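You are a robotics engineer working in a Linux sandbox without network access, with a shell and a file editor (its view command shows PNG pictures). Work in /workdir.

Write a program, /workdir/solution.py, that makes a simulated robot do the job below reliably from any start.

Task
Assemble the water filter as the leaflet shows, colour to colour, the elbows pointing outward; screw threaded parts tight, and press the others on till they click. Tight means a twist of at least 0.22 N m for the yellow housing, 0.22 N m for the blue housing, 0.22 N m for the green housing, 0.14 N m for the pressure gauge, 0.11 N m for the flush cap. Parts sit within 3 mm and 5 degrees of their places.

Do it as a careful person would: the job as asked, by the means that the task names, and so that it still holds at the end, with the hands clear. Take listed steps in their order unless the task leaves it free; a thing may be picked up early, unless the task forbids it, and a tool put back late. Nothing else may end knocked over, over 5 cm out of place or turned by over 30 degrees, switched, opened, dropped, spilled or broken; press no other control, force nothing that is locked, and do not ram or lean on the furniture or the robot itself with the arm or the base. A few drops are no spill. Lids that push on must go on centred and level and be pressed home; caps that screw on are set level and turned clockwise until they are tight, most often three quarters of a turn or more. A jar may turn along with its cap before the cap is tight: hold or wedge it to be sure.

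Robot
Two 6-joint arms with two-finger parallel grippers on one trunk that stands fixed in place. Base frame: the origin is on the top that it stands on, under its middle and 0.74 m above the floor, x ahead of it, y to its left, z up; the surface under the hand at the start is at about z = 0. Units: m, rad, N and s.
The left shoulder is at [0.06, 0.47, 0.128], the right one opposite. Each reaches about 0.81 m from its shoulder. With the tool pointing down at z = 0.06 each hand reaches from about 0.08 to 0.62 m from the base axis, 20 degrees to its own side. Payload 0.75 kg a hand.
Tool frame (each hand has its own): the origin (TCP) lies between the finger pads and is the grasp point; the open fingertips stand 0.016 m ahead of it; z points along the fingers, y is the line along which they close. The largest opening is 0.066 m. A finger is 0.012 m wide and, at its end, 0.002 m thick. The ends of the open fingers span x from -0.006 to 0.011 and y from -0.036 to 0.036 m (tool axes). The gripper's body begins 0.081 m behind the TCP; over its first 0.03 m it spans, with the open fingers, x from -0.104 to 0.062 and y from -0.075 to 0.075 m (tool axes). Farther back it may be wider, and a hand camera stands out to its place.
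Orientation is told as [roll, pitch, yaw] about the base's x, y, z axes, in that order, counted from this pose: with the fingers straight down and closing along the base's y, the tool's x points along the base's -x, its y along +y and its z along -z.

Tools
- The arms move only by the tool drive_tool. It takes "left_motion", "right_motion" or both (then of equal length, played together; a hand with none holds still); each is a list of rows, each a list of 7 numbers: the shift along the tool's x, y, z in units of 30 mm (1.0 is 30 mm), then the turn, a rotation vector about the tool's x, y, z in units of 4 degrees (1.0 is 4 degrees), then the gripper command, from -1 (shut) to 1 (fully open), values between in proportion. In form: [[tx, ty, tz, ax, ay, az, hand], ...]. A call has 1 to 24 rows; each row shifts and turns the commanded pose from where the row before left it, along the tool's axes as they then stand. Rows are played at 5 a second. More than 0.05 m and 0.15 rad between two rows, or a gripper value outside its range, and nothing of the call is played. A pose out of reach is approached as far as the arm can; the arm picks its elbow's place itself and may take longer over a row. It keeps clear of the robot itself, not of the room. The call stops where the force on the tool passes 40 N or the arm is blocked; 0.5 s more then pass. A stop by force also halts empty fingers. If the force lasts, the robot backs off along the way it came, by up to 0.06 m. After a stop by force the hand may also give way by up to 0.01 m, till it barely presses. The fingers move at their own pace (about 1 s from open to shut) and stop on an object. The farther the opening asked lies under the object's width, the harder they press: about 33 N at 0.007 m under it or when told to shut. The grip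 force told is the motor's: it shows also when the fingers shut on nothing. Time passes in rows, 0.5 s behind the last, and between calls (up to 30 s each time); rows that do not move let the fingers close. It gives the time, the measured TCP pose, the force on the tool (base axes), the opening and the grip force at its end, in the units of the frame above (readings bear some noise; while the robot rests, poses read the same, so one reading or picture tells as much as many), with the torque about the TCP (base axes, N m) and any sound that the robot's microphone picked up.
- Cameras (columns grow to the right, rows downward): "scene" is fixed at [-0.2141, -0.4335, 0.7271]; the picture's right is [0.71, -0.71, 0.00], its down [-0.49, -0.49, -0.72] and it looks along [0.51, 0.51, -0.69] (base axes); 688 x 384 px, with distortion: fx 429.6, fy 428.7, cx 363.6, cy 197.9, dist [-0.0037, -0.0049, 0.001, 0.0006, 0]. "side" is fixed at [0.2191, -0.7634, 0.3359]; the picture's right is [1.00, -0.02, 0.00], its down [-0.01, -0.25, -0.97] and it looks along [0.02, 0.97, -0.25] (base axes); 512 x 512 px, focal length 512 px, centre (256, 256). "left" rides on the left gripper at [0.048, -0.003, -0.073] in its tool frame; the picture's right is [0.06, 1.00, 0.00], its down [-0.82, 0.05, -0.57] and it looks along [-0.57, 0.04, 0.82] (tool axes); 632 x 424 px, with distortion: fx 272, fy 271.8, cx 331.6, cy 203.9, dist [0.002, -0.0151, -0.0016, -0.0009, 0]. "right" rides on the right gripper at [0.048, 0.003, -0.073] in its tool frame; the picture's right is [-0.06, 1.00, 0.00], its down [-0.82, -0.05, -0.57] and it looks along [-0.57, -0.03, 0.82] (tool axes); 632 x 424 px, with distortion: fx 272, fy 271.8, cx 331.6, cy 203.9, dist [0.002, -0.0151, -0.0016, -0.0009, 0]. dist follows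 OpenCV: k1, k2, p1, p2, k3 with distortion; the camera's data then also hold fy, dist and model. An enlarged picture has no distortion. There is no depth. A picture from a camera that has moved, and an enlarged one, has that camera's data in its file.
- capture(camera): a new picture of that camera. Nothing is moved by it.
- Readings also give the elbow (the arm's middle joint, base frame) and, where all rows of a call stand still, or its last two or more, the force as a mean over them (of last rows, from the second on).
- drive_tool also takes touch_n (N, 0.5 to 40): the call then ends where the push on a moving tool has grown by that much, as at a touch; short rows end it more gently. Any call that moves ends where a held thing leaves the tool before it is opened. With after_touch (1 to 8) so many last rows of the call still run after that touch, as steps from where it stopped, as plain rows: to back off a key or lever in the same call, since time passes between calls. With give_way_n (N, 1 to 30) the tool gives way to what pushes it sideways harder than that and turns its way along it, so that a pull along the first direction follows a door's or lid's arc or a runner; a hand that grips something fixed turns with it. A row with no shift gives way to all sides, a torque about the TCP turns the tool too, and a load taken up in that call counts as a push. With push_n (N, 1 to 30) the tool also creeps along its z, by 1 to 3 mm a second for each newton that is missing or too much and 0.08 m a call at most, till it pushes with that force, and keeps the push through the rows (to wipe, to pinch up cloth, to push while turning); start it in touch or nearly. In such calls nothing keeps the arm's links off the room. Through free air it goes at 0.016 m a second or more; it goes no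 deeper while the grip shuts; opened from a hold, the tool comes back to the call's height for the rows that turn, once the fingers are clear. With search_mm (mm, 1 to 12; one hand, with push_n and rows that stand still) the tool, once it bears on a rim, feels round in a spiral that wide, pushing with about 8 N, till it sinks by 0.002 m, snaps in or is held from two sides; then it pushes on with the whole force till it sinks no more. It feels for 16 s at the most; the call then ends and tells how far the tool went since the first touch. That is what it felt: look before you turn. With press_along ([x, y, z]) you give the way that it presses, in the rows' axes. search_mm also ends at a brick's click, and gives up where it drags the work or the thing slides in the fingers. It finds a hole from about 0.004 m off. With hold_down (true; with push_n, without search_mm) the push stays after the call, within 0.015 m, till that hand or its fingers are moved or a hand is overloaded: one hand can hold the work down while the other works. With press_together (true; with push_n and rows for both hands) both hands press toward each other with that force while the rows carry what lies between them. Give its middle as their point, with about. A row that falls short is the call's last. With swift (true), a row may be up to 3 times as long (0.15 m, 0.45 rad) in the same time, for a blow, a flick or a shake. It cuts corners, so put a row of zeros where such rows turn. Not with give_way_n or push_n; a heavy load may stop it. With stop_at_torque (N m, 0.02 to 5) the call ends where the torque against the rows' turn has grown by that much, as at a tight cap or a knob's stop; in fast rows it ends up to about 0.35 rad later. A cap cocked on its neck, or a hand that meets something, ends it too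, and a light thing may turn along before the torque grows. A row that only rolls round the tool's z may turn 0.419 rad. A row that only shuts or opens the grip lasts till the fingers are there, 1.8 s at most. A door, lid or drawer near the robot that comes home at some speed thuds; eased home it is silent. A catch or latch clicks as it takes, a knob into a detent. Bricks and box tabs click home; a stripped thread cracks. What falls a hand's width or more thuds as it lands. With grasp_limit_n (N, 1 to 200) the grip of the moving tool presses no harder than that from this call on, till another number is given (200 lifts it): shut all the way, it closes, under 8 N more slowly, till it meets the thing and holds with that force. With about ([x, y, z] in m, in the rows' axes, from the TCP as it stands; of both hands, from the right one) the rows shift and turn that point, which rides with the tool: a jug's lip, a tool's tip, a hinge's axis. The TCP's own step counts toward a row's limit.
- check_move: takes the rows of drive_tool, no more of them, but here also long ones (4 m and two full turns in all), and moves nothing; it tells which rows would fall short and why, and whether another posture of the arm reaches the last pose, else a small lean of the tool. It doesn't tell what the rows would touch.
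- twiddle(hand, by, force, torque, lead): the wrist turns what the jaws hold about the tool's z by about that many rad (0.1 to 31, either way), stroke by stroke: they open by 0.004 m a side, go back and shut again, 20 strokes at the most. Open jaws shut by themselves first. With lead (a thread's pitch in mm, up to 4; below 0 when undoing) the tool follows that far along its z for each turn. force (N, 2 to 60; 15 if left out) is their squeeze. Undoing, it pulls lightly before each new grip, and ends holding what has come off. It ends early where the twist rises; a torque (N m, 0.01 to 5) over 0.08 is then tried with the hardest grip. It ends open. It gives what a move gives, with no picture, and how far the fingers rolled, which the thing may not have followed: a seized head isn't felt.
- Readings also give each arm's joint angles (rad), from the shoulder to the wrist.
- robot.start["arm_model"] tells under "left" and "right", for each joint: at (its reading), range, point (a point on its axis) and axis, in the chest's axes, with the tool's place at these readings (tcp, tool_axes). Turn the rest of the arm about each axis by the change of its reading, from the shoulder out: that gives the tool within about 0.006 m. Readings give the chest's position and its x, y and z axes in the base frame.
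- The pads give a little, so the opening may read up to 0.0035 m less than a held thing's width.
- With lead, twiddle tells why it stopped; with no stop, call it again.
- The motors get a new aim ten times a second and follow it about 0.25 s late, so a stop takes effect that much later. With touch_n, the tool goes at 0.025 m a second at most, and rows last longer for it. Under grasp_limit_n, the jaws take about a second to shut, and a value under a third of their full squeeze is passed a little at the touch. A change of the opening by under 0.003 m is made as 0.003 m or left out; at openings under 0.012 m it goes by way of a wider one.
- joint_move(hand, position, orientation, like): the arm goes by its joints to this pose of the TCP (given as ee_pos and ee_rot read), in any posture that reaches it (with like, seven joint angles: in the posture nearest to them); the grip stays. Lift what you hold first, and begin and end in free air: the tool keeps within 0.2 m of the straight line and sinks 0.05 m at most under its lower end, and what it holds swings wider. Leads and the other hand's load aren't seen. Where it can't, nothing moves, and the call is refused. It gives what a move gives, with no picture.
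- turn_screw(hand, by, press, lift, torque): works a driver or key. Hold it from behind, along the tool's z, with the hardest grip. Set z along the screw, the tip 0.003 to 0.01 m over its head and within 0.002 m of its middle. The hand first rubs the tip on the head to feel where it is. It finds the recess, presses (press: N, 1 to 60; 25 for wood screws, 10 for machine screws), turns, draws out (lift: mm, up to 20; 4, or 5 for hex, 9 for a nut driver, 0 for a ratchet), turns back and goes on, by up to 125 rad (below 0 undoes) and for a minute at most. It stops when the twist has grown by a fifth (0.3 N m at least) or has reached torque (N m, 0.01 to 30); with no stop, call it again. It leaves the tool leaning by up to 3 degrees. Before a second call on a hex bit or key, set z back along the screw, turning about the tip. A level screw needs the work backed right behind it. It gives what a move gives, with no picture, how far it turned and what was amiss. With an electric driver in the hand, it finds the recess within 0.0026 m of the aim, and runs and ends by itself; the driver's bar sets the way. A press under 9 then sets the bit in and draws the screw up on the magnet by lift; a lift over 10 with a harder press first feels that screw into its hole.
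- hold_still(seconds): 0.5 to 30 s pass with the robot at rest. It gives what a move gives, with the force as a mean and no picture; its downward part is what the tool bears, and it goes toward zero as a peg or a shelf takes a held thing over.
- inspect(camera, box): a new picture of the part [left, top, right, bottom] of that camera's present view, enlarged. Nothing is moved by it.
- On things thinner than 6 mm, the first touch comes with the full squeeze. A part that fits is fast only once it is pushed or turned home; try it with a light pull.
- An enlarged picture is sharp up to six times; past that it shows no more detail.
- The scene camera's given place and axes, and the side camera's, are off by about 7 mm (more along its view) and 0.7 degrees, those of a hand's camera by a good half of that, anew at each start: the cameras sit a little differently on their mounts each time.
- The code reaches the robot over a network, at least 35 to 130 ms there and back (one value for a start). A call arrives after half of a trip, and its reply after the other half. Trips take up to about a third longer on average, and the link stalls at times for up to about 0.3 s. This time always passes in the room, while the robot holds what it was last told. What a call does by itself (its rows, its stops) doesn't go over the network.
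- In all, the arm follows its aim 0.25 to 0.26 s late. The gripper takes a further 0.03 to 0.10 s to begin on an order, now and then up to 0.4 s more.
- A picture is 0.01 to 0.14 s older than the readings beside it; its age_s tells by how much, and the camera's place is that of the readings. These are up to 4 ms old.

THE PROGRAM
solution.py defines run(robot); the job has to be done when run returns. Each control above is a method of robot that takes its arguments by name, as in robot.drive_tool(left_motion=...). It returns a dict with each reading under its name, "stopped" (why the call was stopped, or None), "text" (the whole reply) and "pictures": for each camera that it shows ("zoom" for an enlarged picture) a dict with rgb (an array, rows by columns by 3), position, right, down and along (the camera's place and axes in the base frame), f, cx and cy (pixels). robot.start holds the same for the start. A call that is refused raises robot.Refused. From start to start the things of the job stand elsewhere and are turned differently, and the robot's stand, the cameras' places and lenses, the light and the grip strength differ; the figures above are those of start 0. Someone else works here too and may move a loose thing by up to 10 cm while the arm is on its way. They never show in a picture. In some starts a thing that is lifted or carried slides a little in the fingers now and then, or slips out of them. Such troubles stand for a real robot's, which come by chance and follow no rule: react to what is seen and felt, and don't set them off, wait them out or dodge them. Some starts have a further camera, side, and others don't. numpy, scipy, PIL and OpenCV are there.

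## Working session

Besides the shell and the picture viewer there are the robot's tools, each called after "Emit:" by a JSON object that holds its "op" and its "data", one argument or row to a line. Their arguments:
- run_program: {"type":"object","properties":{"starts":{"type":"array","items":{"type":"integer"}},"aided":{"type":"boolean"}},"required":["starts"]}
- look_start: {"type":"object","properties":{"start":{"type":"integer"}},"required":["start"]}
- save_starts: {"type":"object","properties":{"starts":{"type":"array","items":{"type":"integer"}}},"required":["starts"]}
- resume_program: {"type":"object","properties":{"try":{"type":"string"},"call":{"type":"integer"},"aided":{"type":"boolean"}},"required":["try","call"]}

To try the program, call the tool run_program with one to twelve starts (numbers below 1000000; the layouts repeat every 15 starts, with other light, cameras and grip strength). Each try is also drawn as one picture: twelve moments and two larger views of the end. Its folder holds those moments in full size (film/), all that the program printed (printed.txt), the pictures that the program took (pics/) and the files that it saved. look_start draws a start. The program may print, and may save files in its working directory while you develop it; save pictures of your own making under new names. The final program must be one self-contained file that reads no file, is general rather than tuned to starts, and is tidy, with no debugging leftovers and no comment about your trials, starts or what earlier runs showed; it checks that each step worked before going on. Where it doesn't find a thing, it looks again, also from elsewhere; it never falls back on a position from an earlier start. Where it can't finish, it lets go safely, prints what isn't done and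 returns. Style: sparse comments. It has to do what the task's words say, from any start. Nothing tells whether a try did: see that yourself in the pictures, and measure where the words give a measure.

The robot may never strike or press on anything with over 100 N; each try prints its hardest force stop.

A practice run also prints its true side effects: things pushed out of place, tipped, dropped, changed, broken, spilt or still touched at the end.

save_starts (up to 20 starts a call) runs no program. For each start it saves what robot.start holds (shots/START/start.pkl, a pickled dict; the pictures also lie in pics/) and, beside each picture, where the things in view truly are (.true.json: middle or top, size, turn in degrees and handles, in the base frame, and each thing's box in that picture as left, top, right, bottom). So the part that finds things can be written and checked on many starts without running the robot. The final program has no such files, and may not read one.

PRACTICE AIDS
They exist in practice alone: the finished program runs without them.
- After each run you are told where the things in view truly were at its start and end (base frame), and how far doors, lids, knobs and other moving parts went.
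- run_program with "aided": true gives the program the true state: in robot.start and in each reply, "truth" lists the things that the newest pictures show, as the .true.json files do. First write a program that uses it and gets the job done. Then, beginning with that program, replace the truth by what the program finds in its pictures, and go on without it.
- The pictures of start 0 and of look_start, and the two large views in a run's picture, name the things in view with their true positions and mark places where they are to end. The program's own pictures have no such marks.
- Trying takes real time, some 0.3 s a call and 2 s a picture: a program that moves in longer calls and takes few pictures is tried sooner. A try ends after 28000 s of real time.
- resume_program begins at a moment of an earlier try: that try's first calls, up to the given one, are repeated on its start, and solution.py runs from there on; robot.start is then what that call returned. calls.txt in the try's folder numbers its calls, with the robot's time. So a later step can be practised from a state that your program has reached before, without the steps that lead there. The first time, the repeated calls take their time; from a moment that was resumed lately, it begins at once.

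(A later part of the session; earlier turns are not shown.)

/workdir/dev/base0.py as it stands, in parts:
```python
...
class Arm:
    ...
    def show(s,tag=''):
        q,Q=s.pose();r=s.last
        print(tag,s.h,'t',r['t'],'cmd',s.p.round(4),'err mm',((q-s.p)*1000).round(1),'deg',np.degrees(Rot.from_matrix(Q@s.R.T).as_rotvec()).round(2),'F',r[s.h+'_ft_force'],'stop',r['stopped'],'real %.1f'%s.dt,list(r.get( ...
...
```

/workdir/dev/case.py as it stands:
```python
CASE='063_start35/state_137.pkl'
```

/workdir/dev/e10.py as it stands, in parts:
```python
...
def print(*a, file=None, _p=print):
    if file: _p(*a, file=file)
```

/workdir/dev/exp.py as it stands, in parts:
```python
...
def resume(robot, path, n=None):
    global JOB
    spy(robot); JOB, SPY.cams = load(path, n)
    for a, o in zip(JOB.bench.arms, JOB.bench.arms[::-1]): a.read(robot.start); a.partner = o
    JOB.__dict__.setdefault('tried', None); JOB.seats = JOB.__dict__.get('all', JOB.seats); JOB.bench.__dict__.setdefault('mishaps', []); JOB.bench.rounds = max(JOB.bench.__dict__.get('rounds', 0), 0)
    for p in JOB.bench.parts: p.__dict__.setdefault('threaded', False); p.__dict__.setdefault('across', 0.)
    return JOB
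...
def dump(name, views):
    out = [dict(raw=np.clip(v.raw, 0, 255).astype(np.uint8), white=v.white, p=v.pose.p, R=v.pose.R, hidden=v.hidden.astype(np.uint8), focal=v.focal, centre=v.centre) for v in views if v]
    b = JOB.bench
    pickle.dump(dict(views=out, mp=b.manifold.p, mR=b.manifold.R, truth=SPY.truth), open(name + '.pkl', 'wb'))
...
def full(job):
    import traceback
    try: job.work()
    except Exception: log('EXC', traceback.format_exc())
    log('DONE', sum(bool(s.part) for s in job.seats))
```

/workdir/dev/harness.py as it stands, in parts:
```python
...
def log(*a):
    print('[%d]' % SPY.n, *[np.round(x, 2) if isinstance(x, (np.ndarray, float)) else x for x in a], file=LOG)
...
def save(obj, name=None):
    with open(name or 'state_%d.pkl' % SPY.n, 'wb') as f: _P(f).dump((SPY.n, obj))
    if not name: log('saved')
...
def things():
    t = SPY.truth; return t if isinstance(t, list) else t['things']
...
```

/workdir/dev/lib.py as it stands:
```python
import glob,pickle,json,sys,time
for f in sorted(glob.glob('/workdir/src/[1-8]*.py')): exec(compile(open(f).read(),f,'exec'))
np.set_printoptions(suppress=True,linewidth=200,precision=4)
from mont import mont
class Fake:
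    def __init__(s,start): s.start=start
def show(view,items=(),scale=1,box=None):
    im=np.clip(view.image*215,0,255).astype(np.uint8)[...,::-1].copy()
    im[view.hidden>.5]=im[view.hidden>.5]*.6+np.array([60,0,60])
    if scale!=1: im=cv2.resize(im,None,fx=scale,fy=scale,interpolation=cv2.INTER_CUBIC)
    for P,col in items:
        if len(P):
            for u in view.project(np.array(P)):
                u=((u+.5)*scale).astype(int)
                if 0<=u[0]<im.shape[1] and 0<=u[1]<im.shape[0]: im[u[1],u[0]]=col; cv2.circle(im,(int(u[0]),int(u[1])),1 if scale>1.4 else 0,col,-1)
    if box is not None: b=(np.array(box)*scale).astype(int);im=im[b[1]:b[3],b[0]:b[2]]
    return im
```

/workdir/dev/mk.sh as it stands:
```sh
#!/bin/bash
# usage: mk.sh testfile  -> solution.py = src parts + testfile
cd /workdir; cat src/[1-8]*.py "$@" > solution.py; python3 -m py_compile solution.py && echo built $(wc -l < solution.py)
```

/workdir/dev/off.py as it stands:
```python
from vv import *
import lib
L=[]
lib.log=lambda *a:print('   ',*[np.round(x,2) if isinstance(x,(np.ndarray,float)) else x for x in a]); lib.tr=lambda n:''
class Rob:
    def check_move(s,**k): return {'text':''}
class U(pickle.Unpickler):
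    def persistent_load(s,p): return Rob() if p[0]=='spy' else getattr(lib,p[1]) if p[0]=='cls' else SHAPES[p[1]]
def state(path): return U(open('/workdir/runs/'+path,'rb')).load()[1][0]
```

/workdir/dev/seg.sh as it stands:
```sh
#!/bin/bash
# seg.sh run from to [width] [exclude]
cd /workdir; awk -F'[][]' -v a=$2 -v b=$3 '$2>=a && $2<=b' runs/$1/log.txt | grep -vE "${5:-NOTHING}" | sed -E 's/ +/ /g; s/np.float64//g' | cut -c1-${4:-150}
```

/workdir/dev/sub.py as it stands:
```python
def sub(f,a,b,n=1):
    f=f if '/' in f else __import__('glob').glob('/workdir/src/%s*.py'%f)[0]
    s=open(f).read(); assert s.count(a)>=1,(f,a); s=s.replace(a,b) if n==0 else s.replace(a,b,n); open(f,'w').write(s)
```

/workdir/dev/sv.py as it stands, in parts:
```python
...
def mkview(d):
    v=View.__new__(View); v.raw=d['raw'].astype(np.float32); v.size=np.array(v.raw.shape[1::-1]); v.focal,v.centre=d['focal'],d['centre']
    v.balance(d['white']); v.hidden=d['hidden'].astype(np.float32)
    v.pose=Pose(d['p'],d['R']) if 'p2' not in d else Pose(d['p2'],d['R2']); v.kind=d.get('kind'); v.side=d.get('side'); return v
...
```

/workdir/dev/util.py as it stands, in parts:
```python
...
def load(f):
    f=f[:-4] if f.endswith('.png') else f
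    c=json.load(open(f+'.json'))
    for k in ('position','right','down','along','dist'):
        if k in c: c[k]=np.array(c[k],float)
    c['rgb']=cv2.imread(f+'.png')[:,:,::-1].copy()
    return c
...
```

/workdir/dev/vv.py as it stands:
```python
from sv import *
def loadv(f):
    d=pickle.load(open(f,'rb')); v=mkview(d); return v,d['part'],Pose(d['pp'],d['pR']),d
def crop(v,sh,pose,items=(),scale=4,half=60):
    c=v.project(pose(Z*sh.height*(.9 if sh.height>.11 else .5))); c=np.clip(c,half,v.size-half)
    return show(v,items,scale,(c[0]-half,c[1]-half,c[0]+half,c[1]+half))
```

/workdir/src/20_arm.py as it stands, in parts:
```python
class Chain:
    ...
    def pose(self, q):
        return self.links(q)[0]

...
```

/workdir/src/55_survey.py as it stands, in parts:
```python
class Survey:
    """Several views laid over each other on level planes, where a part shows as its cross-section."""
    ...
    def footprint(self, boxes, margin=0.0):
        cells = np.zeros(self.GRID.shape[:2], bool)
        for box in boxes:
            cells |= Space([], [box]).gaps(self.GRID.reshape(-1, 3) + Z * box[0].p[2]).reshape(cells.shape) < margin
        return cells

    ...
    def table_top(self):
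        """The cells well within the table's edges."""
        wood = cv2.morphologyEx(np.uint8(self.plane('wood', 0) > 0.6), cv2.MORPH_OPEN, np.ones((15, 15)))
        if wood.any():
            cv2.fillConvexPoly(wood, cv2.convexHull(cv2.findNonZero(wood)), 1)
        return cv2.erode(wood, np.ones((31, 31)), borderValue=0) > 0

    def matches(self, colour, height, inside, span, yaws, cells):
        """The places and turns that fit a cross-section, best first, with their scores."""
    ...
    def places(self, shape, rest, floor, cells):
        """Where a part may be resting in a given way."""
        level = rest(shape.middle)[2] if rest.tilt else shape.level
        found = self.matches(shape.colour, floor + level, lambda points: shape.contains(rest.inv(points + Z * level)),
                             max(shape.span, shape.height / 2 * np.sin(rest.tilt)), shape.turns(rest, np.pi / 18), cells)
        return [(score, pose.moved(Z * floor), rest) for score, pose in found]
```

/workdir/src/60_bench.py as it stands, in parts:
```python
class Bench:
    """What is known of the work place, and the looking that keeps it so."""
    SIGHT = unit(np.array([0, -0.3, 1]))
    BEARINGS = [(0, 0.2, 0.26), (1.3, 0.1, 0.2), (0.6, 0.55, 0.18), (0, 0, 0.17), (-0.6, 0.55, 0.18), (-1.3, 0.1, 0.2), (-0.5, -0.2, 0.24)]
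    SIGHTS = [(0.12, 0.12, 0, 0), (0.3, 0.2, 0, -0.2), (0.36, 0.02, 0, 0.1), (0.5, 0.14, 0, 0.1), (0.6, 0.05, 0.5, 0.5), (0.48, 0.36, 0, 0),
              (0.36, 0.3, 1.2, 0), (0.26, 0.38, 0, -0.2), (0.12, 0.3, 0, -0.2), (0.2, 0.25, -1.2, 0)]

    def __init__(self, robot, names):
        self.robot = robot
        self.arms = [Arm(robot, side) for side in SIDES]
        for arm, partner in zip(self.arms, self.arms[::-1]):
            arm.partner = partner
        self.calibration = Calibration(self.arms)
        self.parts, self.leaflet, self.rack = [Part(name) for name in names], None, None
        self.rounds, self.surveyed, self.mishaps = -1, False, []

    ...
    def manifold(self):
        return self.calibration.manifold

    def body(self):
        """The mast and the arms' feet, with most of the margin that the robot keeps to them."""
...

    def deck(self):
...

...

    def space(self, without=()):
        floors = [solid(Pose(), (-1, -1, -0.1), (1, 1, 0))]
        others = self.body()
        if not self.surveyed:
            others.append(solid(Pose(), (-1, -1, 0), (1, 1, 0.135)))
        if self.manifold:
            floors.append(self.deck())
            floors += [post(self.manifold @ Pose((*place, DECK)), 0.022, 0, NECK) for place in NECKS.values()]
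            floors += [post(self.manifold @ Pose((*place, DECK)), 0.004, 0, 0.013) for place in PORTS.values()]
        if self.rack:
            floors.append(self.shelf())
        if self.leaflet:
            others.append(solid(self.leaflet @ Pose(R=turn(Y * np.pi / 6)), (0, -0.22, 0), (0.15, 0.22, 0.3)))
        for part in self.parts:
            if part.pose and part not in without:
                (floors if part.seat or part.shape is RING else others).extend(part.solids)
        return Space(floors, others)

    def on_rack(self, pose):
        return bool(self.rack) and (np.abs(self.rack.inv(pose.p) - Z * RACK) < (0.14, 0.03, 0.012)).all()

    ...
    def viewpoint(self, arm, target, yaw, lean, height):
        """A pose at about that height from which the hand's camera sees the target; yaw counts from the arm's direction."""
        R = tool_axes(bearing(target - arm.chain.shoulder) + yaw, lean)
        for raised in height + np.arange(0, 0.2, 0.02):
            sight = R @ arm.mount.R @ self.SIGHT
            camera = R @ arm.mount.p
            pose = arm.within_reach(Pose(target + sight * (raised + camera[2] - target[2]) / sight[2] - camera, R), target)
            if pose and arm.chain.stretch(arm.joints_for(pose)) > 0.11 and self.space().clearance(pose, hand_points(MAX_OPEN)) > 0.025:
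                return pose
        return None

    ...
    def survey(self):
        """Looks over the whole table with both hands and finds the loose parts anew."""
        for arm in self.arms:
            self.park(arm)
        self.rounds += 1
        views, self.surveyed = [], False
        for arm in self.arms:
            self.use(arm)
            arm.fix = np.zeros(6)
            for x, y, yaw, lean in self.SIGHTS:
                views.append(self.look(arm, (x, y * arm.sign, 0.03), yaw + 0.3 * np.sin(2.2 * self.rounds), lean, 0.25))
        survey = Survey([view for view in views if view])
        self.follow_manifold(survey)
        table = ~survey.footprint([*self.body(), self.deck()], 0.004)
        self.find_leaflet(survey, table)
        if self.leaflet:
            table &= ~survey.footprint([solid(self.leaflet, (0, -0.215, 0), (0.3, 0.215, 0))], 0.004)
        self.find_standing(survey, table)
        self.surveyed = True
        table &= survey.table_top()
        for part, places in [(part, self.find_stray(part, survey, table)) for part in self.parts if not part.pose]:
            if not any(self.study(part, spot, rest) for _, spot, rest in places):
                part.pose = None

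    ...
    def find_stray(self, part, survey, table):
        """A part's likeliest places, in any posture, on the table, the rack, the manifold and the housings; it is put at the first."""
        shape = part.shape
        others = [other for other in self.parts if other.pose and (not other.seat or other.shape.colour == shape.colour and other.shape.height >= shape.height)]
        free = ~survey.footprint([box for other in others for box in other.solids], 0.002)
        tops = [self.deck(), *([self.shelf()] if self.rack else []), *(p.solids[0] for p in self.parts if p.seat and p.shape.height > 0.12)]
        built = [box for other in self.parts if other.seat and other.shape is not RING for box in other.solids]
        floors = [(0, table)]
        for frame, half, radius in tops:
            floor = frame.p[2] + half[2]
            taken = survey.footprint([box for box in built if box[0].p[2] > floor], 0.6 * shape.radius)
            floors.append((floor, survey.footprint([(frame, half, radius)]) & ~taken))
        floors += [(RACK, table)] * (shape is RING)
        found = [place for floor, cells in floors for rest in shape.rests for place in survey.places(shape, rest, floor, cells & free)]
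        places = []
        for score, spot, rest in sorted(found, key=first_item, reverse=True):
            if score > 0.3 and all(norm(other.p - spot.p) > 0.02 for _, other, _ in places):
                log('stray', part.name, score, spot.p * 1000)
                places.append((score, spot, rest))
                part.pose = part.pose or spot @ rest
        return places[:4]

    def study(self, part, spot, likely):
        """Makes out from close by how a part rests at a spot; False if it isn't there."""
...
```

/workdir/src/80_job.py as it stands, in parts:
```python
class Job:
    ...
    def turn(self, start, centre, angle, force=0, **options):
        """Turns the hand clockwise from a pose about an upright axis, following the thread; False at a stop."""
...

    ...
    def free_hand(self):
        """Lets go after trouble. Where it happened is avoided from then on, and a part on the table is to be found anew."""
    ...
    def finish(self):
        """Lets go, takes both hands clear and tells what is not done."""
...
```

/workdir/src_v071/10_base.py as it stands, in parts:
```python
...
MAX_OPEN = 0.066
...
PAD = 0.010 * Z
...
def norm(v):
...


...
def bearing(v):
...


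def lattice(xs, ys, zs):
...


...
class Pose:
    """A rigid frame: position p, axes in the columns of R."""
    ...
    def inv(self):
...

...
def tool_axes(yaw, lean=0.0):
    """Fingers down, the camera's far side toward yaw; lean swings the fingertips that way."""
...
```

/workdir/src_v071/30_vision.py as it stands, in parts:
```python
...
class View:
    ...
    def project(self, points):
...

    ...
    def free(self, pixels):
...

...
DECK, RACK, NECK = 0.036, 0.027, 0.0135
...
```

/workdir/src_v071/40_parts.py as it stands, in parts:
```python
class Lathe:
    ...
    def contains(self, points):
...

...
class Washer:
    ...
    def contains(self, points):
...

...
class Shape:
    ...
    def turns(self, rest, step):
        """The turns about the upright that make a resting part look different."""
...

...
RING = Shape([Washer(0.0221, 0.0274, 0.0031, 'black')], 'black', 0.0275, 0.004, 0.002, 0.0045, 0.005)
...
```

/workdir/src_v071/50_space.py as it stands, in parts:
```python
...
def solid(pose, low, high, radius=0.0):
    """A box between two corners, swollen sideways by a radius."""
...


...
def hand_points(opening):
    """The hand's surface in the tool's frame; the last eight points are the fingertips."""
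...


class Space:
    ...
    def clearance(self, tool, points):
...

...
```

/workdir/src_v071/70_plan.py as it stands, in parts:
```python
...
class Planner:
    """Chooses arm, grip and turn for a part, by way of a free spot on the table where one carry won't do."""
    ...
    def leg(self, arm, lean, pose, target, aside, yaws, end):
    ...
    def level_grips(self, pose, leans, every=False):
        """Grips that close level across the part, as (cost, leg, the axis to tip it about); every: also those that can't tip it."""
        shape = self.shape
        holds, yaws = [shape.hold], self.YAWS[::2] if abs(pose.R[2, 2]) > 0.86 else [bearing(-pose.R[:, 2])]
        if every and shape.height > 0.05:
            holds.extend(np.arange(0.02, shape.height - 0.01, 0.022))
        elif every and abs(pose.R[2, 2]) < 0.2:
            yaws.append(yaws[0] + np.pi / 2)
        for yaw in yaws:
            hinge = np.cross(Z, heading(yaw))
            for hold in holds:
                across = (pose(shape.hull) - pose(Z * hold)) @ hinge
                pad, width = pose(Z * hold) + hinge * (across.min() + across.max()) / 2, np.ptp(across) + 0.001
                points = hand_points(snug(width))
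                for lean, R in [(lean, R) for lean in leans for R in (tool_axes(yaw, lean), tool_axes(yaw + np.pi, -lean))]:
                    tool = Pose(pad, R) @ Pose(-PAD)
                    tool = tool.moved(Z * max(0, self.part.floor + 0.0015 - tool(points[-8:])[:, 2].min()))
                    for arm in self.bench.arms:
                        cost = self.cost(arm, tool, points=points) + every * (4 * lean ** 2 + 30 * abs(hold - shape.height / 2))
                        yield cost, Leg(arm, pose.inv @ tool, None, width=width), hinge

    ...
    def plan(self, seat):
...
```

View /tmp/a.png

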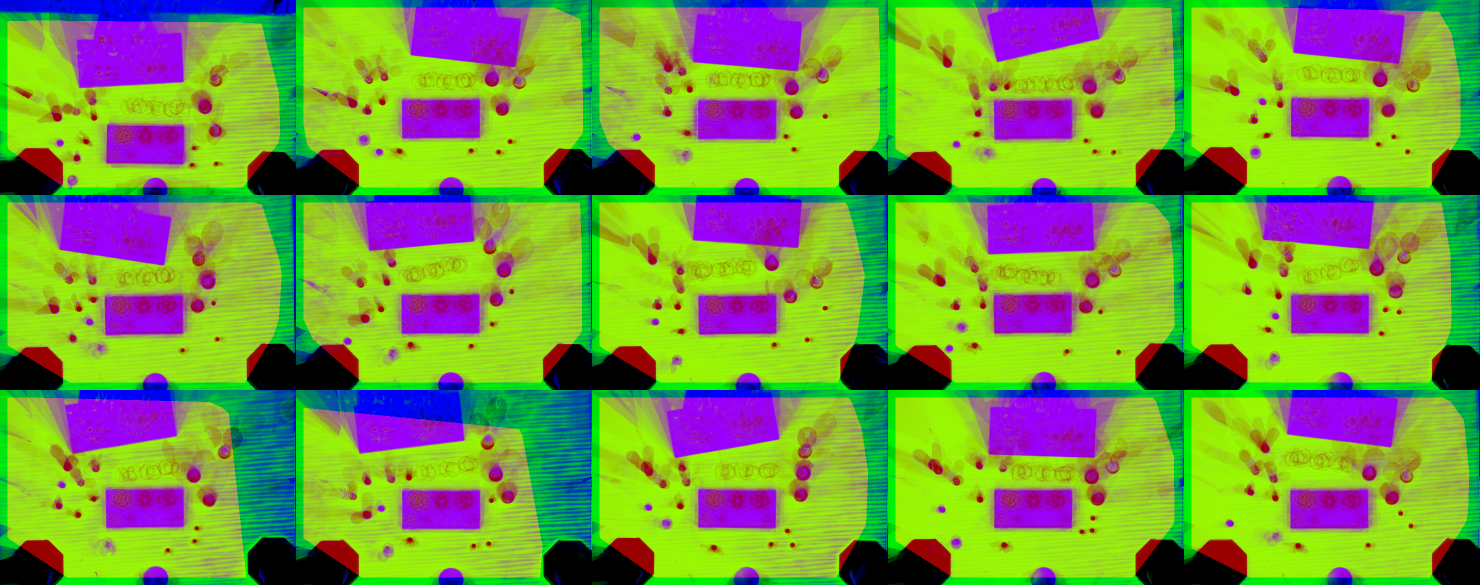

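```bash
cd /workdir && cp src_v071/55_survey.py src/ && cd dev && python3 - <<'EOF'
from sub import sub
sub('60', """        table &= survey.table_top()
""", "")
sub('60', """        table = ~survey.footprint([*self.body(), self.deck()], 0.004)
""", """        table = np.pad(~survey.footprint([*self.body(), self.deck()], 0.004)[12:-12, 12:-12], 12)
""")
sub('60', """        R = tool_axes(bearing(target - arm.chain.shoulder) + yaw, lean)
        for raised in""", """        R, space = tool_axes(bearing(target - arm.chain.shoulder) + yaw, lean), self.space(more=self.SURROUNDINGS)
        for raised in""")
sub('60', """ and self.space().clearance(pose, hand_points(MAX_OPEN))""", """ and space.clearance(pose, hand_points(MAX_OPEN))""")
sub('60', """    def space(self, without=()):
        floors = [solid(Pose(), (-1, -1, -0.1), (1, 1, 0))]
        others = self.body()
""", """    def space(self, without=(), more=()):
        floors = [solid(Pose(), (-1, -1, -0.1), (1, 1, 0))]
        others = [*self.body(), *more]
""")
sub('60', """(0.2, 0.25, -1.2, 0)]
""", """(0.2, 0.25, -1.2, 0)]
    SURROUNDINGS = [solid(Pose(Y * y), (-1, -0.2, 0), (1, 0.2, 0.2)) for y in (-0.77, 0.82)]
""")
EOF
cat > e13.py <<'EOF'
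def run(robot):
    job = resume(robot, CASE); b = job.bench
    plain = Bench.find_leaflet
    def fl(self, survey, table): dump('survey%d' % SPY.n, survey.views); plain(self, survey, table)
    Bench.find_leaflet = fl
    name = job.part.name; part = job.part
    job.free_hand(); b.survey(); save((job, None))
    t = [t for t in things() if t['name'] == name and (t['tilt'] > 5 or name != 'seal ring')][0]
    log('result', part.pose and part.middle, t)
    b.study(part, Pose((*t['centre'][:2], 0.01 * (name == 'seal ring'))), part.shape.rests[-1]); save((job, None))
EOF
echo "CASE='071_start33/state_94.pkl'" > case.py; cd ..; dev/mk.sh dev/harness.py dev/exp.py dev/case.py dev/e13.py
```

```text
built 1922
```

Emit:
{"op": "resume_program", "data": {
  "try": "071_start33",
  "call": 94,
  "aided": true
}}

```text
start 33: the program ran to its end; ended at 238 s after 59 calls; force stops 0; side effects: none; picture: runs/072_start33/film.png
truly, at the start (base frame, m): seal ring middle [0.407, 0.071, 0.029], turned -89.0 degrees; seal ring middle [0.409, -0.017, 0.029], turned -89.0 degrees; seal ring middle [0.41, -0.105, 0.029], turned -89.0 degrees; yellow cartridge middle [0.378, 0.265, 0.05], turned -91.0 degrees; yellow housing middle [0.448, -0.307, 0.063], turned -109.0 degrees; vent cap middle [0.196, -0.171, 0.009], turned -98.0 degrees; blue cartridge middle [0.511, 0.38, 0.05], turned -69.0 degrees; blue housing middle [0.409, -0.188, 0.063], turned -98.0 degrees; vent cap middle [0.153, -0.207, 0.009], turned -81.0 degrees; green cartridge middle [0.411, 0.198, 0.05], turned -87.0 degrees; green housing middle [0.309, -0.214, 0.063], turned -106.0 degrees; vent cap middle [0.15, -0.283, 0.009], turned -118.0 degrees; orange elbow middle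 [0.418, 0.143, 0.019], turned 178.0 degrees; teal elbow middle [0.313, 0.256, 0.019], turned -33.0 degrees; tap grip middle [0.227, 0.265, 0.015], turned 19.0 degrees; pressure gauge middle [0.158, 0.226, 0.016], turned -91.0 degrees
truly, at the end (base frame, m): seal ring middle [0.402, 0.141, 0.022], turned 12.0 degrees; seal ring middle [0.409, -0.017, 0.029], turned -89.0 degrees; seal ring middle [0.41, -0.105, 0.029], turned -89.0 degrees; yellow cartridge middle [0.378, 0.265, 0.05], turned -91.0 degrees; yellow housing middle [0.448, -0.307, 0.063], turned -109.0 degrees; vent cap middle [0.196, -0.171, 0.009], turned -98.0 degrees; blue cartridge middle [0.511, 0.38, 0.05], turned -69.0 degrees; blue housing middle [0.409, -0.188, 0.063], turned -98.0 degrees; vent cap middle [0.153, -0.207, 0.009], turned -81.0 degrees; green cartridge middle [0.411, 0.198, 0.05], turned -87.0 degrees; green housing middle [0.309, -0.214, 0.063], turned -106.0 degrees; vent cap middle [0.15, -0.283, 0.009], turned -118.0 degrees; orange elbow middle [0.418, 0.143, 0.019], turned 178.0 degrees; teal elbow middle [0.313, 0.256, 0.019], turned -33.0 degrees; tap grip middle [0.227, 0.265, 0.015], turned 19.0 degrees; pressure gauge middle [0.158, 0.226, 0.016], turned -91.0 degrees
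```

```bash
cd /workdir && dev/seg.sh 072_start33 0 999 200 "found|lower"; ls runs/072_start33/*.pkl; cd dev; cat > g13.py <<'EOF'
from off import *
rows=[]
for f,c,k in eval(sys.argv[1]):
    V=[mkview(v) for v in pickle.load(open(glob.glob('/workdir/runs/%s.pkl'%f)[-1],'rb'))['views']]; c=np.array(c)
    V=[v for v in V if v.free(v.project(c[None]))[0]]; V.sort(key=lambda v:norm(v.pose.p-c)); r=[]
    for v in V[:5]:
        cc=np.clip(v.project(c),k,v.size-k); r.append(cv2.resize(show(v,[],2,(cc[0]-k,cc[1]-k,cc[0]+k,cc[1]+k)),(260,260)))
    r+=[r[0]*0]*(5-len(r)); rows.append(np.hstack(r))
cv2.imwrite('/tmp/a.png',np.vstack(rows))
EOF
python3 g13.py "[('072_start33/survey*',(.402,.141,.022),70),('072_start33/study*',(.402,.141,.022),110)]"
```

```text
[140] manifold [-0.96 0.05 0.01 0. 0. 0.42] 9 [-3.08 0.83 -0.53 0. 0. 0. ]
[140] saved
[140] result None {'name': 'seal ring', 'centre': [0.402, 0.141, 0.022], 'size': [0.055, 0.055, 0.004], 'yaw': 12.0, 'tilt': 129, 'foot_top_z': [-0.004, 0.049]}
[153] study [(108, 0.84), (107, 0.74), (33, 0.24), (31, 0.22), (25, 0.17)] [400.6 143.71 22.87] 38.19 [([0.402, 0.141, 0.022], 12.0, 129), ([0.409, -0.017, 0.029], -89.0, 0), ([0.41, -0.105, 0.029], -
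[153] saved
runs/072_start33/state_140.pkl
runs/072_start33/state_153.pkl
runs/072_start33/study153.pkl
runs/072_start33/survey140.pkl
```

View /tmp/a.png

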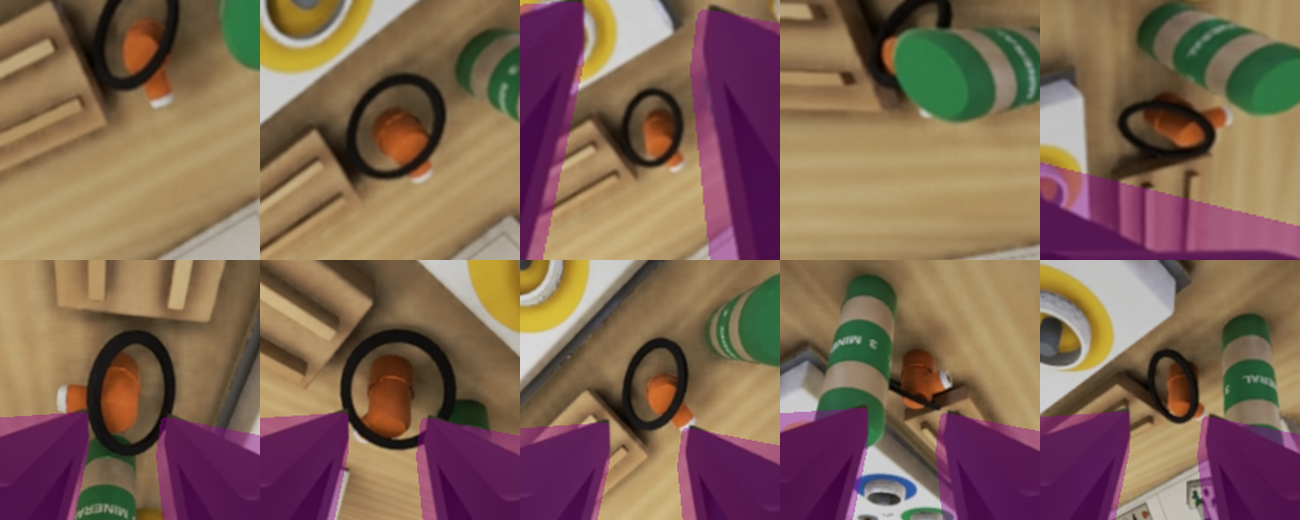

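```bash
cd /workdir/dev && python3 - <<'EOF'
from sub import sub
sub('55', '''    def matches(self, colour, height, inside, span, yaws, cells):
        """The places and turns that fit a cross-section, best first, with their scores."""
        plane, steps = self.plane(colour, height), np.arange(-int(span / self.CELL) - 6, int(span / self.CELL) + 7) * self.CELL
        patch, scores = lattice(steps, steps, [0]).reshape(len(steps), -1, 3), []
        for yaw in yaws:
            core = np.uint8(inside(patch @ turn(Z * yaw)))
            gap = cv2.distanceTransform(1 - core, cv2.DIST_L2, 3)
            rim = (gap > 1.5) & (gap < 5)
            scores.append(cv2.filter2D(plane, -1, np.float32(core / core.sum() - rim / rim.sum())))
''', '''    def matches(self, colour, heights, inside, span, yaws, cells):
        """The places and turns that fit a body's cross-sections, best first, with their scores."""
        planes = [self.plane(colour, height) for height in heights]
        steps = np.arange(-int(span / self.CELL) - 6, int(span / self.CELL) + 7) * self.CELL
        patch, scores = lattice(steps, steps, [0]).reshape(len(steps), -1, 3), []
        for yaw in yaws:
            cores = np.uint8([inside(patch @ turn(Z * yaw) + Z * height) for height in heights])
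            gaps = np.array([cv2.distanceTransform(1 - core, cv2.DIST_L2, 3) for core in cores])
            rims = (gaps > 1.5) & (gaps < 5)
            kernels = np.float32(cores / cores.sum() - rims / rims.sum())
            scores.append(sum(cv2.filter2D(plane, -1, kernel) for plane, kernel in zip(planes, kernels)))
''')
sub('55', '''        level = rest(shape.middle)[2] if rest.tilt else shape.level
        found = self.matches(shape.colour, floor + level, lambda points: shape.contains(rest.inv(points + Z * level)),
                             max(shape.span, shape.height / 2 * np.sin(rest.tilt)), shape.turns(rest, np.pi / 18), cells)
''', '''        level = rest(shape.middle)[2] if rest.tilt else shape.level
        levels = level * (np.linspace(0.2, 1.8, 6) if shape is RING and rest.tilt else np.ones(1))
        found = self.matches(shape.colour, floor + levels, lambda points: shape.contains(rest.inv(points - Z * floor)),
                             max(shape.span, shape.height / 2 * np.sin(rest.tilt)), shape.turns(rest, np.pi / 18), cells)
''')
sub('60', "self.manifold(points.reshape(-1, 3) + Z * 0.01)", "self.manifold(points.reshape(-1, 3) - Z * 0.01)")
sub('60', "survey.matches('plain', DECK, white", "survey.matches('plain', [DECK], white")
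sub('60', "survey.matches('plain', 0.002, lambda", "survey.matches('plain', [0.002], lambda")
sub('40', "0.0045, 0.005)\n", "0.0045, 0.005, falls=[(22, 0), (42, 0), (65, 0)])\n")
EOF
cat > g14.py <<'EOF'
from off import *
job=state('072_start33/state_140.pkl'); b=job.bench
S=Survey([mkview(v) for v in pickle.load(open('/workdir/runs/072_start33/survey140.pkl','rb'))['views']])
table = np.pad(~S.footprint([*b.body(), b.deck()], 0.004)[12:-12, 12:-12], 12)
for rest in RING.rests:
    t=time.time(); print(round(np.degrees(rest.tilt)),[(round(s,2),p.p[:2],round(np.degrees(bearing(p.R[:,0])))) for s,p,_ in S.places(RING,rest,0,table)],time.time()-t)
views=[mkview(v) for v in pickle.load(open('/workdir/runs/072_start33/study153.pkl','rb'))['views']]
it=iter(views); b.look=lambda *a:next(it); b.use=lambda a:0; lib.dump=lambda *a:0
class SPY:n=0
lib.SPY=SPY
part=[p for p in b.parts if not p.pose][0]; t=time.time()
print(b.study(part,Pose((.402,.141,0)),RING.rests[1]),part.pose.R[:,2],time.time()-t)
for s in job.seats[:1]:
    t=time.time(); leg=Planner(b,part).plan(s); T=part.pose@leg.hand; print(leg.arm.side,leg.final,T.p,T.R[:,2],T.R[:,1],time.time()-t)
EOF
python3 g14.py
```

```text
0 [(0.21, array([0.41 , 0.144]), 0), (0.14, array([ 0.412, -0.096]), 0), (0.13, array([0.204, 0.256]), 0)] 1.1118965148925781
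22 [(0.23, array([0.408, 0.144]), 140), (0.21, array([ 0.412, -0.098]), -90), (0.2, array([0.204, 0.26 ]), 180)] 1.594562292098999
42 [(0.33, array([0.402, 0.142]), -150), (0.27, array([ 0.414, -0.102]), -170), (0.23, array([ 0.412, -0.01 ]), -170)] 1.5723929405212402
65 [(0.32, array([0.396, 0.142]), -160), (0.24, array([0.022, 0.372]), -130), (0.23, array([ 0.03 , -0.372]), 140)] 1.606489896774292
    study [(133, 0.99), (137, 0.95), (135, 0.94), (125, 0.99), (51, 0.42)] [399.25 143.21  22.89] 51.52 
True [-0.6871 -0.3751  0.6223] 3.8338098526000977
       direct inf [(np.float64(1.41), 'left', 0), (np.float64(1.42), 'left', 0), (np.float64(1.88), 'left', 0.15), (np.float64(1.88), 'left', 0.15)]Traceback (most recent call last):
  File "/workdir/dev/g14.py", line 14, in <module>
    t=time.time(); leg=Planner(b,part).plan(s); T=part.pose@leg.hand; print(leg.arm.side,leg.final,T.p,T.R[:,2],T.R[:,1],time.time()-t)
                       ~~~~~~~~~~~~~~~~~~~~^^^
  File "/workdir/src/70_plan.py", line 202, in plan
    return self.freeing()
           ~~~~~~~~~~~~^^
  File "/workdir/src/70_plan.py", line 173, in freeing
    raise Trouble('no hand gets a grip on it')
lib.Trouble: no hand gets a grip on it
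```

```bash
cd /workdir/dev && cat > g15.py <<'EOF'
from off import *
lib.log=lambda *a:0
rng=np.random.default_rng(0); n=ok=0
for st in (30,32,33,38):
    f=sorted(glob.glob('/workdir/runs/071_start%d/state_*.pkl'%st),key=lambda s:int(s.split('_')[-1][:-4]))[0]
    for k in range(8):
        job=state(f[len('/workdir/runs/'):]); b=job.bench; i=rng.integers(3); seat=job.seats[i]; home=b.manifold@seat.local
        part=min([p for p in b.parts if p.shape is RING],key=lambda p:norm(p.pose.p-home.p))
        if k%2:
            tilt=rng.uniform(.72,1.1); R=b.manifold.R@turn(Y*tilt); foot=b.manifold((.046+.036/np.tan(tilt)+.003,seat.local.p[1]+rng.normal()*.02,0)); low=R[:,0]
        else:
            tilt=rng.uniform(.5,.9); u=b.rack.R[:,1]*np.sign(-b.rack.R[0,1]); R=turn(Z*bearing(u))@turn(Y*tilt); foot=part.pose.p*[1,1,0]+u*(.026+.022/np.tan(tilt)); low=R[:,0]
        part.pose=Pose(foot-low*.0275,R); gap=b.space([part]).gaps(part.pose(RING.skin))[:,1:].min()
        try:
            leg=Planner(b,part).plan(seat); T=part.pose@leg.hand; r=(leg.arm.side,leg.final,leg.lean,leg.width,T(PAD)[2].round(3),T.R[:,2].round(2),T.R[2,1].round(2)); ok+=1
        except Trouble as e: r=e
        n+=1; print(st,k%2,round(np.degrees(tilt)),round(gap,3),r)
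print(ok,n)
EOF
python3 g15.py | sed 's/np.float64//g; s/array//g'
```

```text
Traceback (most recent call last):
  File "/workdir/dev/g15.py", line 7, in <module>
    job=state(f[len('/workdir/runs/'):]); b=job.bench; i=rng.integers(3); seat=job.seats[i]; home=b.manifold@seat.local
                                                                               ~~~~~~~~~^^^
IndexError: list index out of range
```

```bash
cd /workdir/dev && sed -i 's/job.seats\[i\]/job.all[i]/' g15.py && python3 g15.py | sed 's/np.float64//g; s/array//g'
```

```text
30 0 35 -0.003 ('left', True, 0.15, 0.0, (0.034), ([ 0.56, -0.18, -0.81]), (0.57))
30 1 42 -0.005 ('left', True, 0, 0.0, (0.039), ([-0.67,  0.01, -0.74]), (-0.67))
30 0 50 -0.001 ('left', True, 0.3, 0.0, (0.024), ([ 0.53, -0.03, -0.84]), (0.0))
30 1 54 0.001 ('right', True, 0, 0.0, (0.046), ([-0.81,  0.01, -0.58]), (0.81))
30 0 50 -0.001 ('right', True, 0.6, 0.0, (0.024), ([ 0.27, -0.02, -0.96]), (0.0))
30 1 59 0.003 ('left', True, 0, 0.0, (0.048), ([-0.86,  0.01, -0.51]), (-0.86))
30 0 29 -0.005 ('left', True, 0.15, 0.0, (0.03), ([ 0.48, -0.18, -0.86]), (0.49))
30 1 57 0.001 ('right', True, 0, 0.0, (0.047), ([-0.84,  0.01, -0.54]), (0.84))
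32 0 41 0.0 ('left', True, 0, 0.0, (0.038), ([ 0.66, -0.01, -0.75]), (0.66))
32 1 48 0.003 ('right', True, 0.3, 0.0, (0.043), ([-0.65,  0.29, -0.7 ]), (0.72))
32 0 31 -0.003 ('right', True, 0, 0.0, (0.032), ([ 0.52, -0.01, -0.85]), (-0.52))
32 1 56 0.003 ('left', True, 0.15, 0.0, (0.047), ([-0.82, -0.15, -0.55]), (-0.83))
32 0 37 0.0 ('left', True, 0, 0.0, (0.036), ([ 0.61, -0.01, -0.79]), (0.61))
32 1 63 0.004 ('right', True, 0.6, 0.0, (0.047), ([-0.6 ,  0.49, -0.63]), (0.77))
32 0 44 -0.002 ('right', True, 0.3, 0.0, (0.022), ([ 0.44, -0.01, -0.9 ]), (0.0))
32 1 56 0.003 ('right', True, 0.3, 0.0, (0.047), ([-0.75,  0.29, -0.59]), (0.8))
33 0 45 -0.002 ('left', True, 0.6, 0.0, (0.023), ([ 0.19,  0.  , -0.98]), (-0.0))
33 1 53 -0.001 ('left', True, 0, 0.0, (0.045), ([-0.8 , -0.01, -0.61]), (0.77))
33 0 49 -0.002 ('left', True, 0.6, 0.0, (0.024), ([ 0.25,  0.01, -0.97]), (-0.0))
33 1 62 -0.002 ('left', True, 0.3, 0.0, (0.049), ([-0.8 , -0.29, -0.52]), (-0.85))
33 0 36 -0.004 ('right', True, 0.3, 0.0, (0.034), ([ 0.49,  0.3 , -0.82]), (-0.57))
33 1 54 -0.005 ('left', True, 0.3, 0.0, (0.045), ([-0.73, -0.29, -0.62]), (-0.78))
33 0 49 -0.002 ('left', True, 0.6, 0.0, (0.024), ([ 0.25,  0.01, -0.97]), (-0.0))
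33 1 46 -0.01 ('left', True, 0.15, 0.0, (0.041), ([-0.69, -0.15, -0.71]), (-0.7))
38 0 48 -0.002 ('left', True, 0.45, 0.0, (0.023), ([ 0.37, -0.03, -0.93]), (0.0))
38 1 58 0.003 ('left', True, 0.6, 0.0, (0.036), ([-0.45,  0.28, -0.85]), (0.43))
38 0 30 -0.006 ('left', True, 0.3, 0.0, (0.03), ([ 0.39, -0.31, -0.87]), (0.48))
38 1 49 -0.004 ('right', True, 0.3, 0.0, (0.041), ([-0.67,  0.29, -0.69]), (0.72))
38 0 47 -0.002 ('right', True, 0.45, 0.0, (0.023), ([ 0.36, -0.02, -0.93]), (0.0))
38 1 46 -0.004 ('left', True, 0.3, 0.0, (0.04), ([-0.64, -0.28, -0.72]), (-0.7))
38 0 33 -0.004 ('left', True, 0.15, 0.0, (0.033), ([ 0.53, -0.19, -0.83]), (0.55))
38 1 43 -0.004 ('left', True, 0.3, 0.0, (0.036), ([-0.55, -0.25, -0.8 ]), (-0.59))
32 32
```

```bash
cd /workdir/dev && python3 - <<'EOF'
from sub import sub
sub('70', "self.YAWS[::2] if abs(pose.R[2, 2]) > 0.86 else", "self.YAWS[::2] if abs(pose.R[2, 2]) > 0.86 or shape is RING else")
sub('70', "        elif every and abs(pose.R[2, 2]) < 0.2:\n            yaws.append(yaws[0] + np.pi / 2)", "        elif every and abs(pose.R[2, 2]) < 0.2:\n            yaws = [*yaws, yaws[0] + np.pi / 2]")
sub('70', """np.ptp(across) + 0.001
""", """np.ptp(across) + 0.001
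                if shape is RING:
                    pad, width = pose(shape.hull[across.argmax()]) + 0.002 * (Z - hinge), 0.003
""")
sub('60', "return bool(self.rack) and (np.abs", "return bool(self.rack) and pose.tilt < 0.2 and (np.abs")
sub('60', """        free = ~survey.footprint([box for other in others for box in other.solids], 0.002)
""", """        free = ~survey.footprint([box for other in others if shape is not RING or other.shape.colour == 'black' for box in other.solids], 0.002)
""")
sub('60', "if score > 0.3 and all(", "if score > (0.22 if shape is RING else 0.3) and all(")
EOF
python3 g14.py | tail -4; cat > e14.py <<'EOF'
def run(robot):
    job = resume(robot, CASE); job.seats = job.seats[:UNTIL]; full(job); job.finish()
EOF
echo "CASE='071_start33/state_94.pkl'; UNTIL=1" > case.py; cd ..; dev/mk.sh dev/harness.py dev/exp.py dev/case.py dev/e14.py
```

```text
True [-0.6871 -0.3751  0.6223] 4.047135591506958
       direct inf [(np.float64(1.41), 'left', 0), (np.float64(1.42), 'left', 0), (np.float64(1.88), 'left', 0.15), (np.float64(1.88), 'left', 0.15)]
       freeing 3.91 0.0 left 0.0 [401.08 358.87  20.66]
left False [0.3828 0.1604 0.0265] [-0.  0. -1.] [-0.866  0.5   -0.   ] 1.6314160823822021
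built 1919
```

Emit:
{"op": "resume_program", "data": {
  "try": "071_start33",
  "call": 94,
  "aided": true
}}

```text
start 33: the program ran to its end; ended at 888 s after 532 calls; force stops 0; side effects: none; picture: runs/073_start33/film.png
truly, at the start (base frame, m): seal ring middle [0.407, 0.071, 0.029], turned -89.0 degrees; seal ring middle [0.409, -0.017, 0.029], turned -89.0 degrees; seal ring middle [0.41, -0.105, 0.029], turned -89.0 degrees; yellow cartridge middle [0.378, 0.265, 0.05], turned -91.0 degrees; yellow housing middle [0.448, -0.307, 0.063], turned -109.0 degrees; vent cap middle [0.196, -0.171, 0.009], turned -98.0 degrees; blue cartridge middle [0.511, 0.38, 0.05], turned -69.0 degrees; blue housing middle [0.409, -0.188, 0.063], turned -98.0 degrees; vent cap middle [0.153, -0.207, 0.009], turned -81.0 degrees; green cartridge middle [0.411, 0.198, 0.05], turned -87.0 degrees; green housing middle [0.309, -0.214, 0.063], turned -106.0 degrees; vent cap middle [0.15, -0.283, 0.009], turned -118.0 degrees; orange elbow middle [0.418, 0.143, 0.019], turned 178.0 degrees; teal elbow middle [0.313, 0.256, 0.019], turned -33.0 degrees; tap grip middle [0.227, 0.265, 0.015], turned 19.0 degrees; pressure gauge middle [0.158, 0.226, 0.016], turned -91.0 degrees
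truly, at the end (base frame, m): seal ring middle [0.409, 0.148, 0.02], turned 22.0 degrees; seal ring middle [0.312, 0.132, 0.038], turned 29.0 degrees; seal ring middle [0.41, -0.105, 0.029], turned -89.0 degrees; yellow cartridge middle [0.378, 0.265, 0.05], turned -91.0 degrees; yellow housing middle [0.448, -0.307, 0.063], turned -109.0 degrees; vent cap middle [0.196, -0.171, 0.009], turned -98.0 degrees; blue cartridge middle [0.511, 0.38, 0.05], turned -69.0 degrees; blue housing middle [0.409, -0.188, 0.063], turned -98.0 degrees; vent cap middle [0.153, -0.207, 0.009], turned -81.0 degrees; green cartridge middle [0.411, 0.198, 0.05], turned -87.0 degrees; green housing middle [0.309, -0.214, 0.063], turned -106.0 degrees; vent cap middle [0.15, -0.283, 0.009], turned -118.0 degrees; orange elbow middle [0.418, 0.143, 0.019], turned 179.0 degrees; teal elbow middle [0.313, 0.256, 0.019], turned -33.0 degrees; tap grip middle [0.227, 0.265, 0.015], turned 19.0 degrees; pressure gauge middle [0.158, 0.226, 0.016], turned -91.0 degrees
seal ring on the yellow neck: it is not where it was
seal ring on the yellow neck: the fingers missed it
seal ring on the yellow neck: the hand was stopped
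seal ring on the yellow neck: no hand gets a grip on it
seal ring on the yellow neck: no hand gets a grip on it
The filter is assembled.
```

```bash
cd /workdir && dev/seg.sh 073_start33 0 460 130 "found|manifold|saved|direct|stray" | head -50
```

```text
[94] STEP seal ring on the yellow neck
[94] plan 2.34 left 0 [310.12 133.16 36.53]
[96] see [ 0. 0. 0. 0. 0. -0.] 0 0.0
[96] TROUBLE seal ring on the yellow neck it is not where it was [([0.402, 0.141, 0.022], 12.0, 129)]
[154] study [(126, 0.96), (9, 0.06), (0, 0.0), (0, 0.0)] [ 205.11 -527.86 39.61] 51.56 [([0.402, 0.141, 0.022], 12.0, 129), ([0.40
[166] study [(139, 0.97), (136, 0.94), (124, 0.99), (133, 0.92), (65, 0.45)] [399.08 143.2 23.04] 51.7 [([0.402, 0.141, 0.022], 12
[166] STEP seal ring on the yellow neck
[223] freeing 3.88 0.0 left 0.0 [401.08 358.86 20.51]
[226] see [-0.22 0.12 -0.2 0. -0. -0. ] 114 0.98
[227] lower [ 0.97 -0.33 0.6 ] [-0.56 -1.59 0.4 -0.99 -4.29 0.73]
[228] see [ 0.27 -0.07 0.04 -0. -0. -0. ] 92 0.99
[230] shut 0.0 [ 1.3 0. -1.48 0. 2.15 -0. ]
[230] TROUBLE seal ring on the yellow neck the fingers missed it [([0.409, 0.148, 0.02], 22.0, 137)]
[285] study [(85, 0.72), (74, 0.51), (0, 0.0), (0, 0.0), (0, 0.0)] [ 485.84 -524.18 43.28] 50.8 [([0.409, 0.148, 0.02], 22.0, 137)
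[285] STEP seal ring on the yellow neck
[285] plan 2.51 left 0 [310.12 133.16 36.53]
[289] see [ 0.94 0.91 0.49 -0. 0. -0. ] 87 0.88
[290] lower [-0.89 0.37 0.15] [ -0.94 6.26 -12.54 4.87 14.65 -3.62]
[291] see [ 0.11 0.05 0.14 -0. 0. -0. ] 86 0.88
[293] shut 4.4 [ 0.14 0. 4.62 0. 6.82 -0. ]
[294] drive_tool stopped in row 3 (left hand): the held thing left the tool; the commanded pose is now the measured one stopped in
[296] TROUBLE seal ring on the yellow neck the hand was stopped [([0.404, -0.016, 0.029], -100.0, 0)]
[355] study [(142, 0.99), (138, 0.96), (134, 0.93), (126, 0.91), (69, 0.49)] [406.26 150.56 21.04] 43.15 [([0.409, 0.148, 0.02], 2
[355] STEP seal ring on the yellow neck
[412] TROUBLE seal ring on the yellow neck no hand gets a grip on it [([0.409, 0.148, 0.02], 22.0, 137), ([0.404, -0.016, 0.029], 
```

```bash
cd /workdir && python3 - <<'EOF'
import re,glob,numpy as np,collections
np.set_printoptions(linewidth=200,precision=1,suppress=True)
D=collections.defaultdict(list)
for f in glob.glob('runs/060*/log.txt')+glob.glob('runs/071*/log.txt')+glob.glob('runs/069*/log.txt'):
    step=''
    for l in open(f):
        if 'STEP' in l: step=[k for k in ('ring','vent','cartridge','housing','flush','gauge','tap','elbow') if k in l.split('STEP')[1]][0]
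        m=re.match(r'\[(\d+)\]\s+shut (\S+) \[(.*?)\]',l)
        if m: D[step].append(np.r_[float(m[2]),np.array(m[3].split(),float)[[0,2]]])
for k,v in D.items(): v=np.array(v); print(k,len(v),'x',np.percentile(v[:,1],[0,5,50,95,100]),'z',np.percentile(v[:,2],[0,5,50,95,100]))
print(np.sort(np.array(D['ring'])[:,2]))
EOF
grep stray runs/073_start33/log.txt | sed -E 's/ +/ /g' | head -24; cd dev; python3 g13.py "[('073_start33/study154',(.205,-.527,.03),130),('073_start33/study285',(.485,-.524,.03),130)]"
```

```text
ring 62 x [-1.8 -1.1  0.4  1.5  3. ] z [-4.7 -3.8 -0.3  2.   5.8]
cartridge 84 x [-3.  -1.4 -0.2  1.1  1.9] z [-2.6 -2.3 -0.9  0.5  1.2]
housing 106 x [-2.8 -1.8  0.   1.6  2.4] z [-3.4 -2.2 -0.5  1.   1.6]
vent 66 x [-2.2 -2.  -0.3  1.1  2.5] z [-3.6 -2.4 -1.1  0.6  1.2]
flush 38 x [-2.2 -1.9 -0.6  0.9  2.2] z [-2.8 -2.2 -1.   0.6  1.9]
gauge 18 x [-1.4 -1.4 -0.5  0.3  0.7] z [-2.8 -2.7 -1.1 -0.1  0. ]
tap 31 x [-1.8 -1.7 -0.5  0.9  1.8] z [-2.3 -2.2 -1.   0.4  1. ]
elbow 69 x [-2.1 -1.7  0.1  1.5  1.9] z [-2.9 -1.9 -0.8  0.7  1.9]
[-4.7 -4.6 -4.  -3.8 -3.5 -3.5 -3.4 -3.2 -2.9 -2.9 -2.1 -2.  -1.9 -1.9 -1.9 -1.9 -1.7 -1.6 -1.4 -1.4 -1.4 -1.3 -1.2 -1.2 -0.8 -0.8 -0.7 -0.7 -0.5 -0.4 -0.3 -0.3 -0.3 -0.2 -0.1 -0.1 -0.1  0.1  0.1
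  0.2  0.2  0.3  0.4  0.5  0.6  0.7  0.7  0.7  0.8  0.8  0.8  1.   1.   1.   1.3  1.4  1.6  1.7  2.   2.1  3.3  5.8]
[144] stray seal ring 0.38 [ 206. -532. 27.]
[144] stray seal ring 0.33 [400. 142. 0.]
[144] stray seal ring 0.33 [ 236. -532. 27.]
[144] stray seal ring 0.26 [394. 146. 27.]
[144] stray seal ring 0.24 [ 42. 368. 27.]
[144] stray seal ring 0.23 [ 22. 372. 0.]
[144] stray seal ring 0.22 [ 28. -372. 0.]
[275] stray seal ring 0.47 [ 486. -534. 27.]
[275] stray seal ring 0.47 [406. 148. 0.]
[275] stray seal ring 0.45 [ 346. -534. 27.]
[275] stray seal ring 0.38 [ 318. -534. 27.]
[275] stray seal ring 0.33 [ 166. -468. 0.]
[275] stray seal ring 0.31 [402. 152. 27.]
[275] stray seal ring 0.29 [ 162. -440. 0.]
[275] stray seal ring 0.24 [ 162. -462. 27.]
[275] stray seal ring 0.22 [214. 110. 36.53]
[343] stray seal ring 0.49 [406. 150. 0.]
[343] stray seal ring 0.4 [404. 150. 27.]
[343] stray seal ring 0.23 [510. 372. 0.]
[343] stray seal ring 0.23 [512. 400. 0.]
[343] stray seal ring 0.22 [ 50. -368. 27.]
[343] stray seal ring 0.22 [ 28. -372. 0.]
[457] stray seal ring 0.5 [406. 150. 0.]
[457] stray seal ring 0.4 [404. 150. 27.]
```

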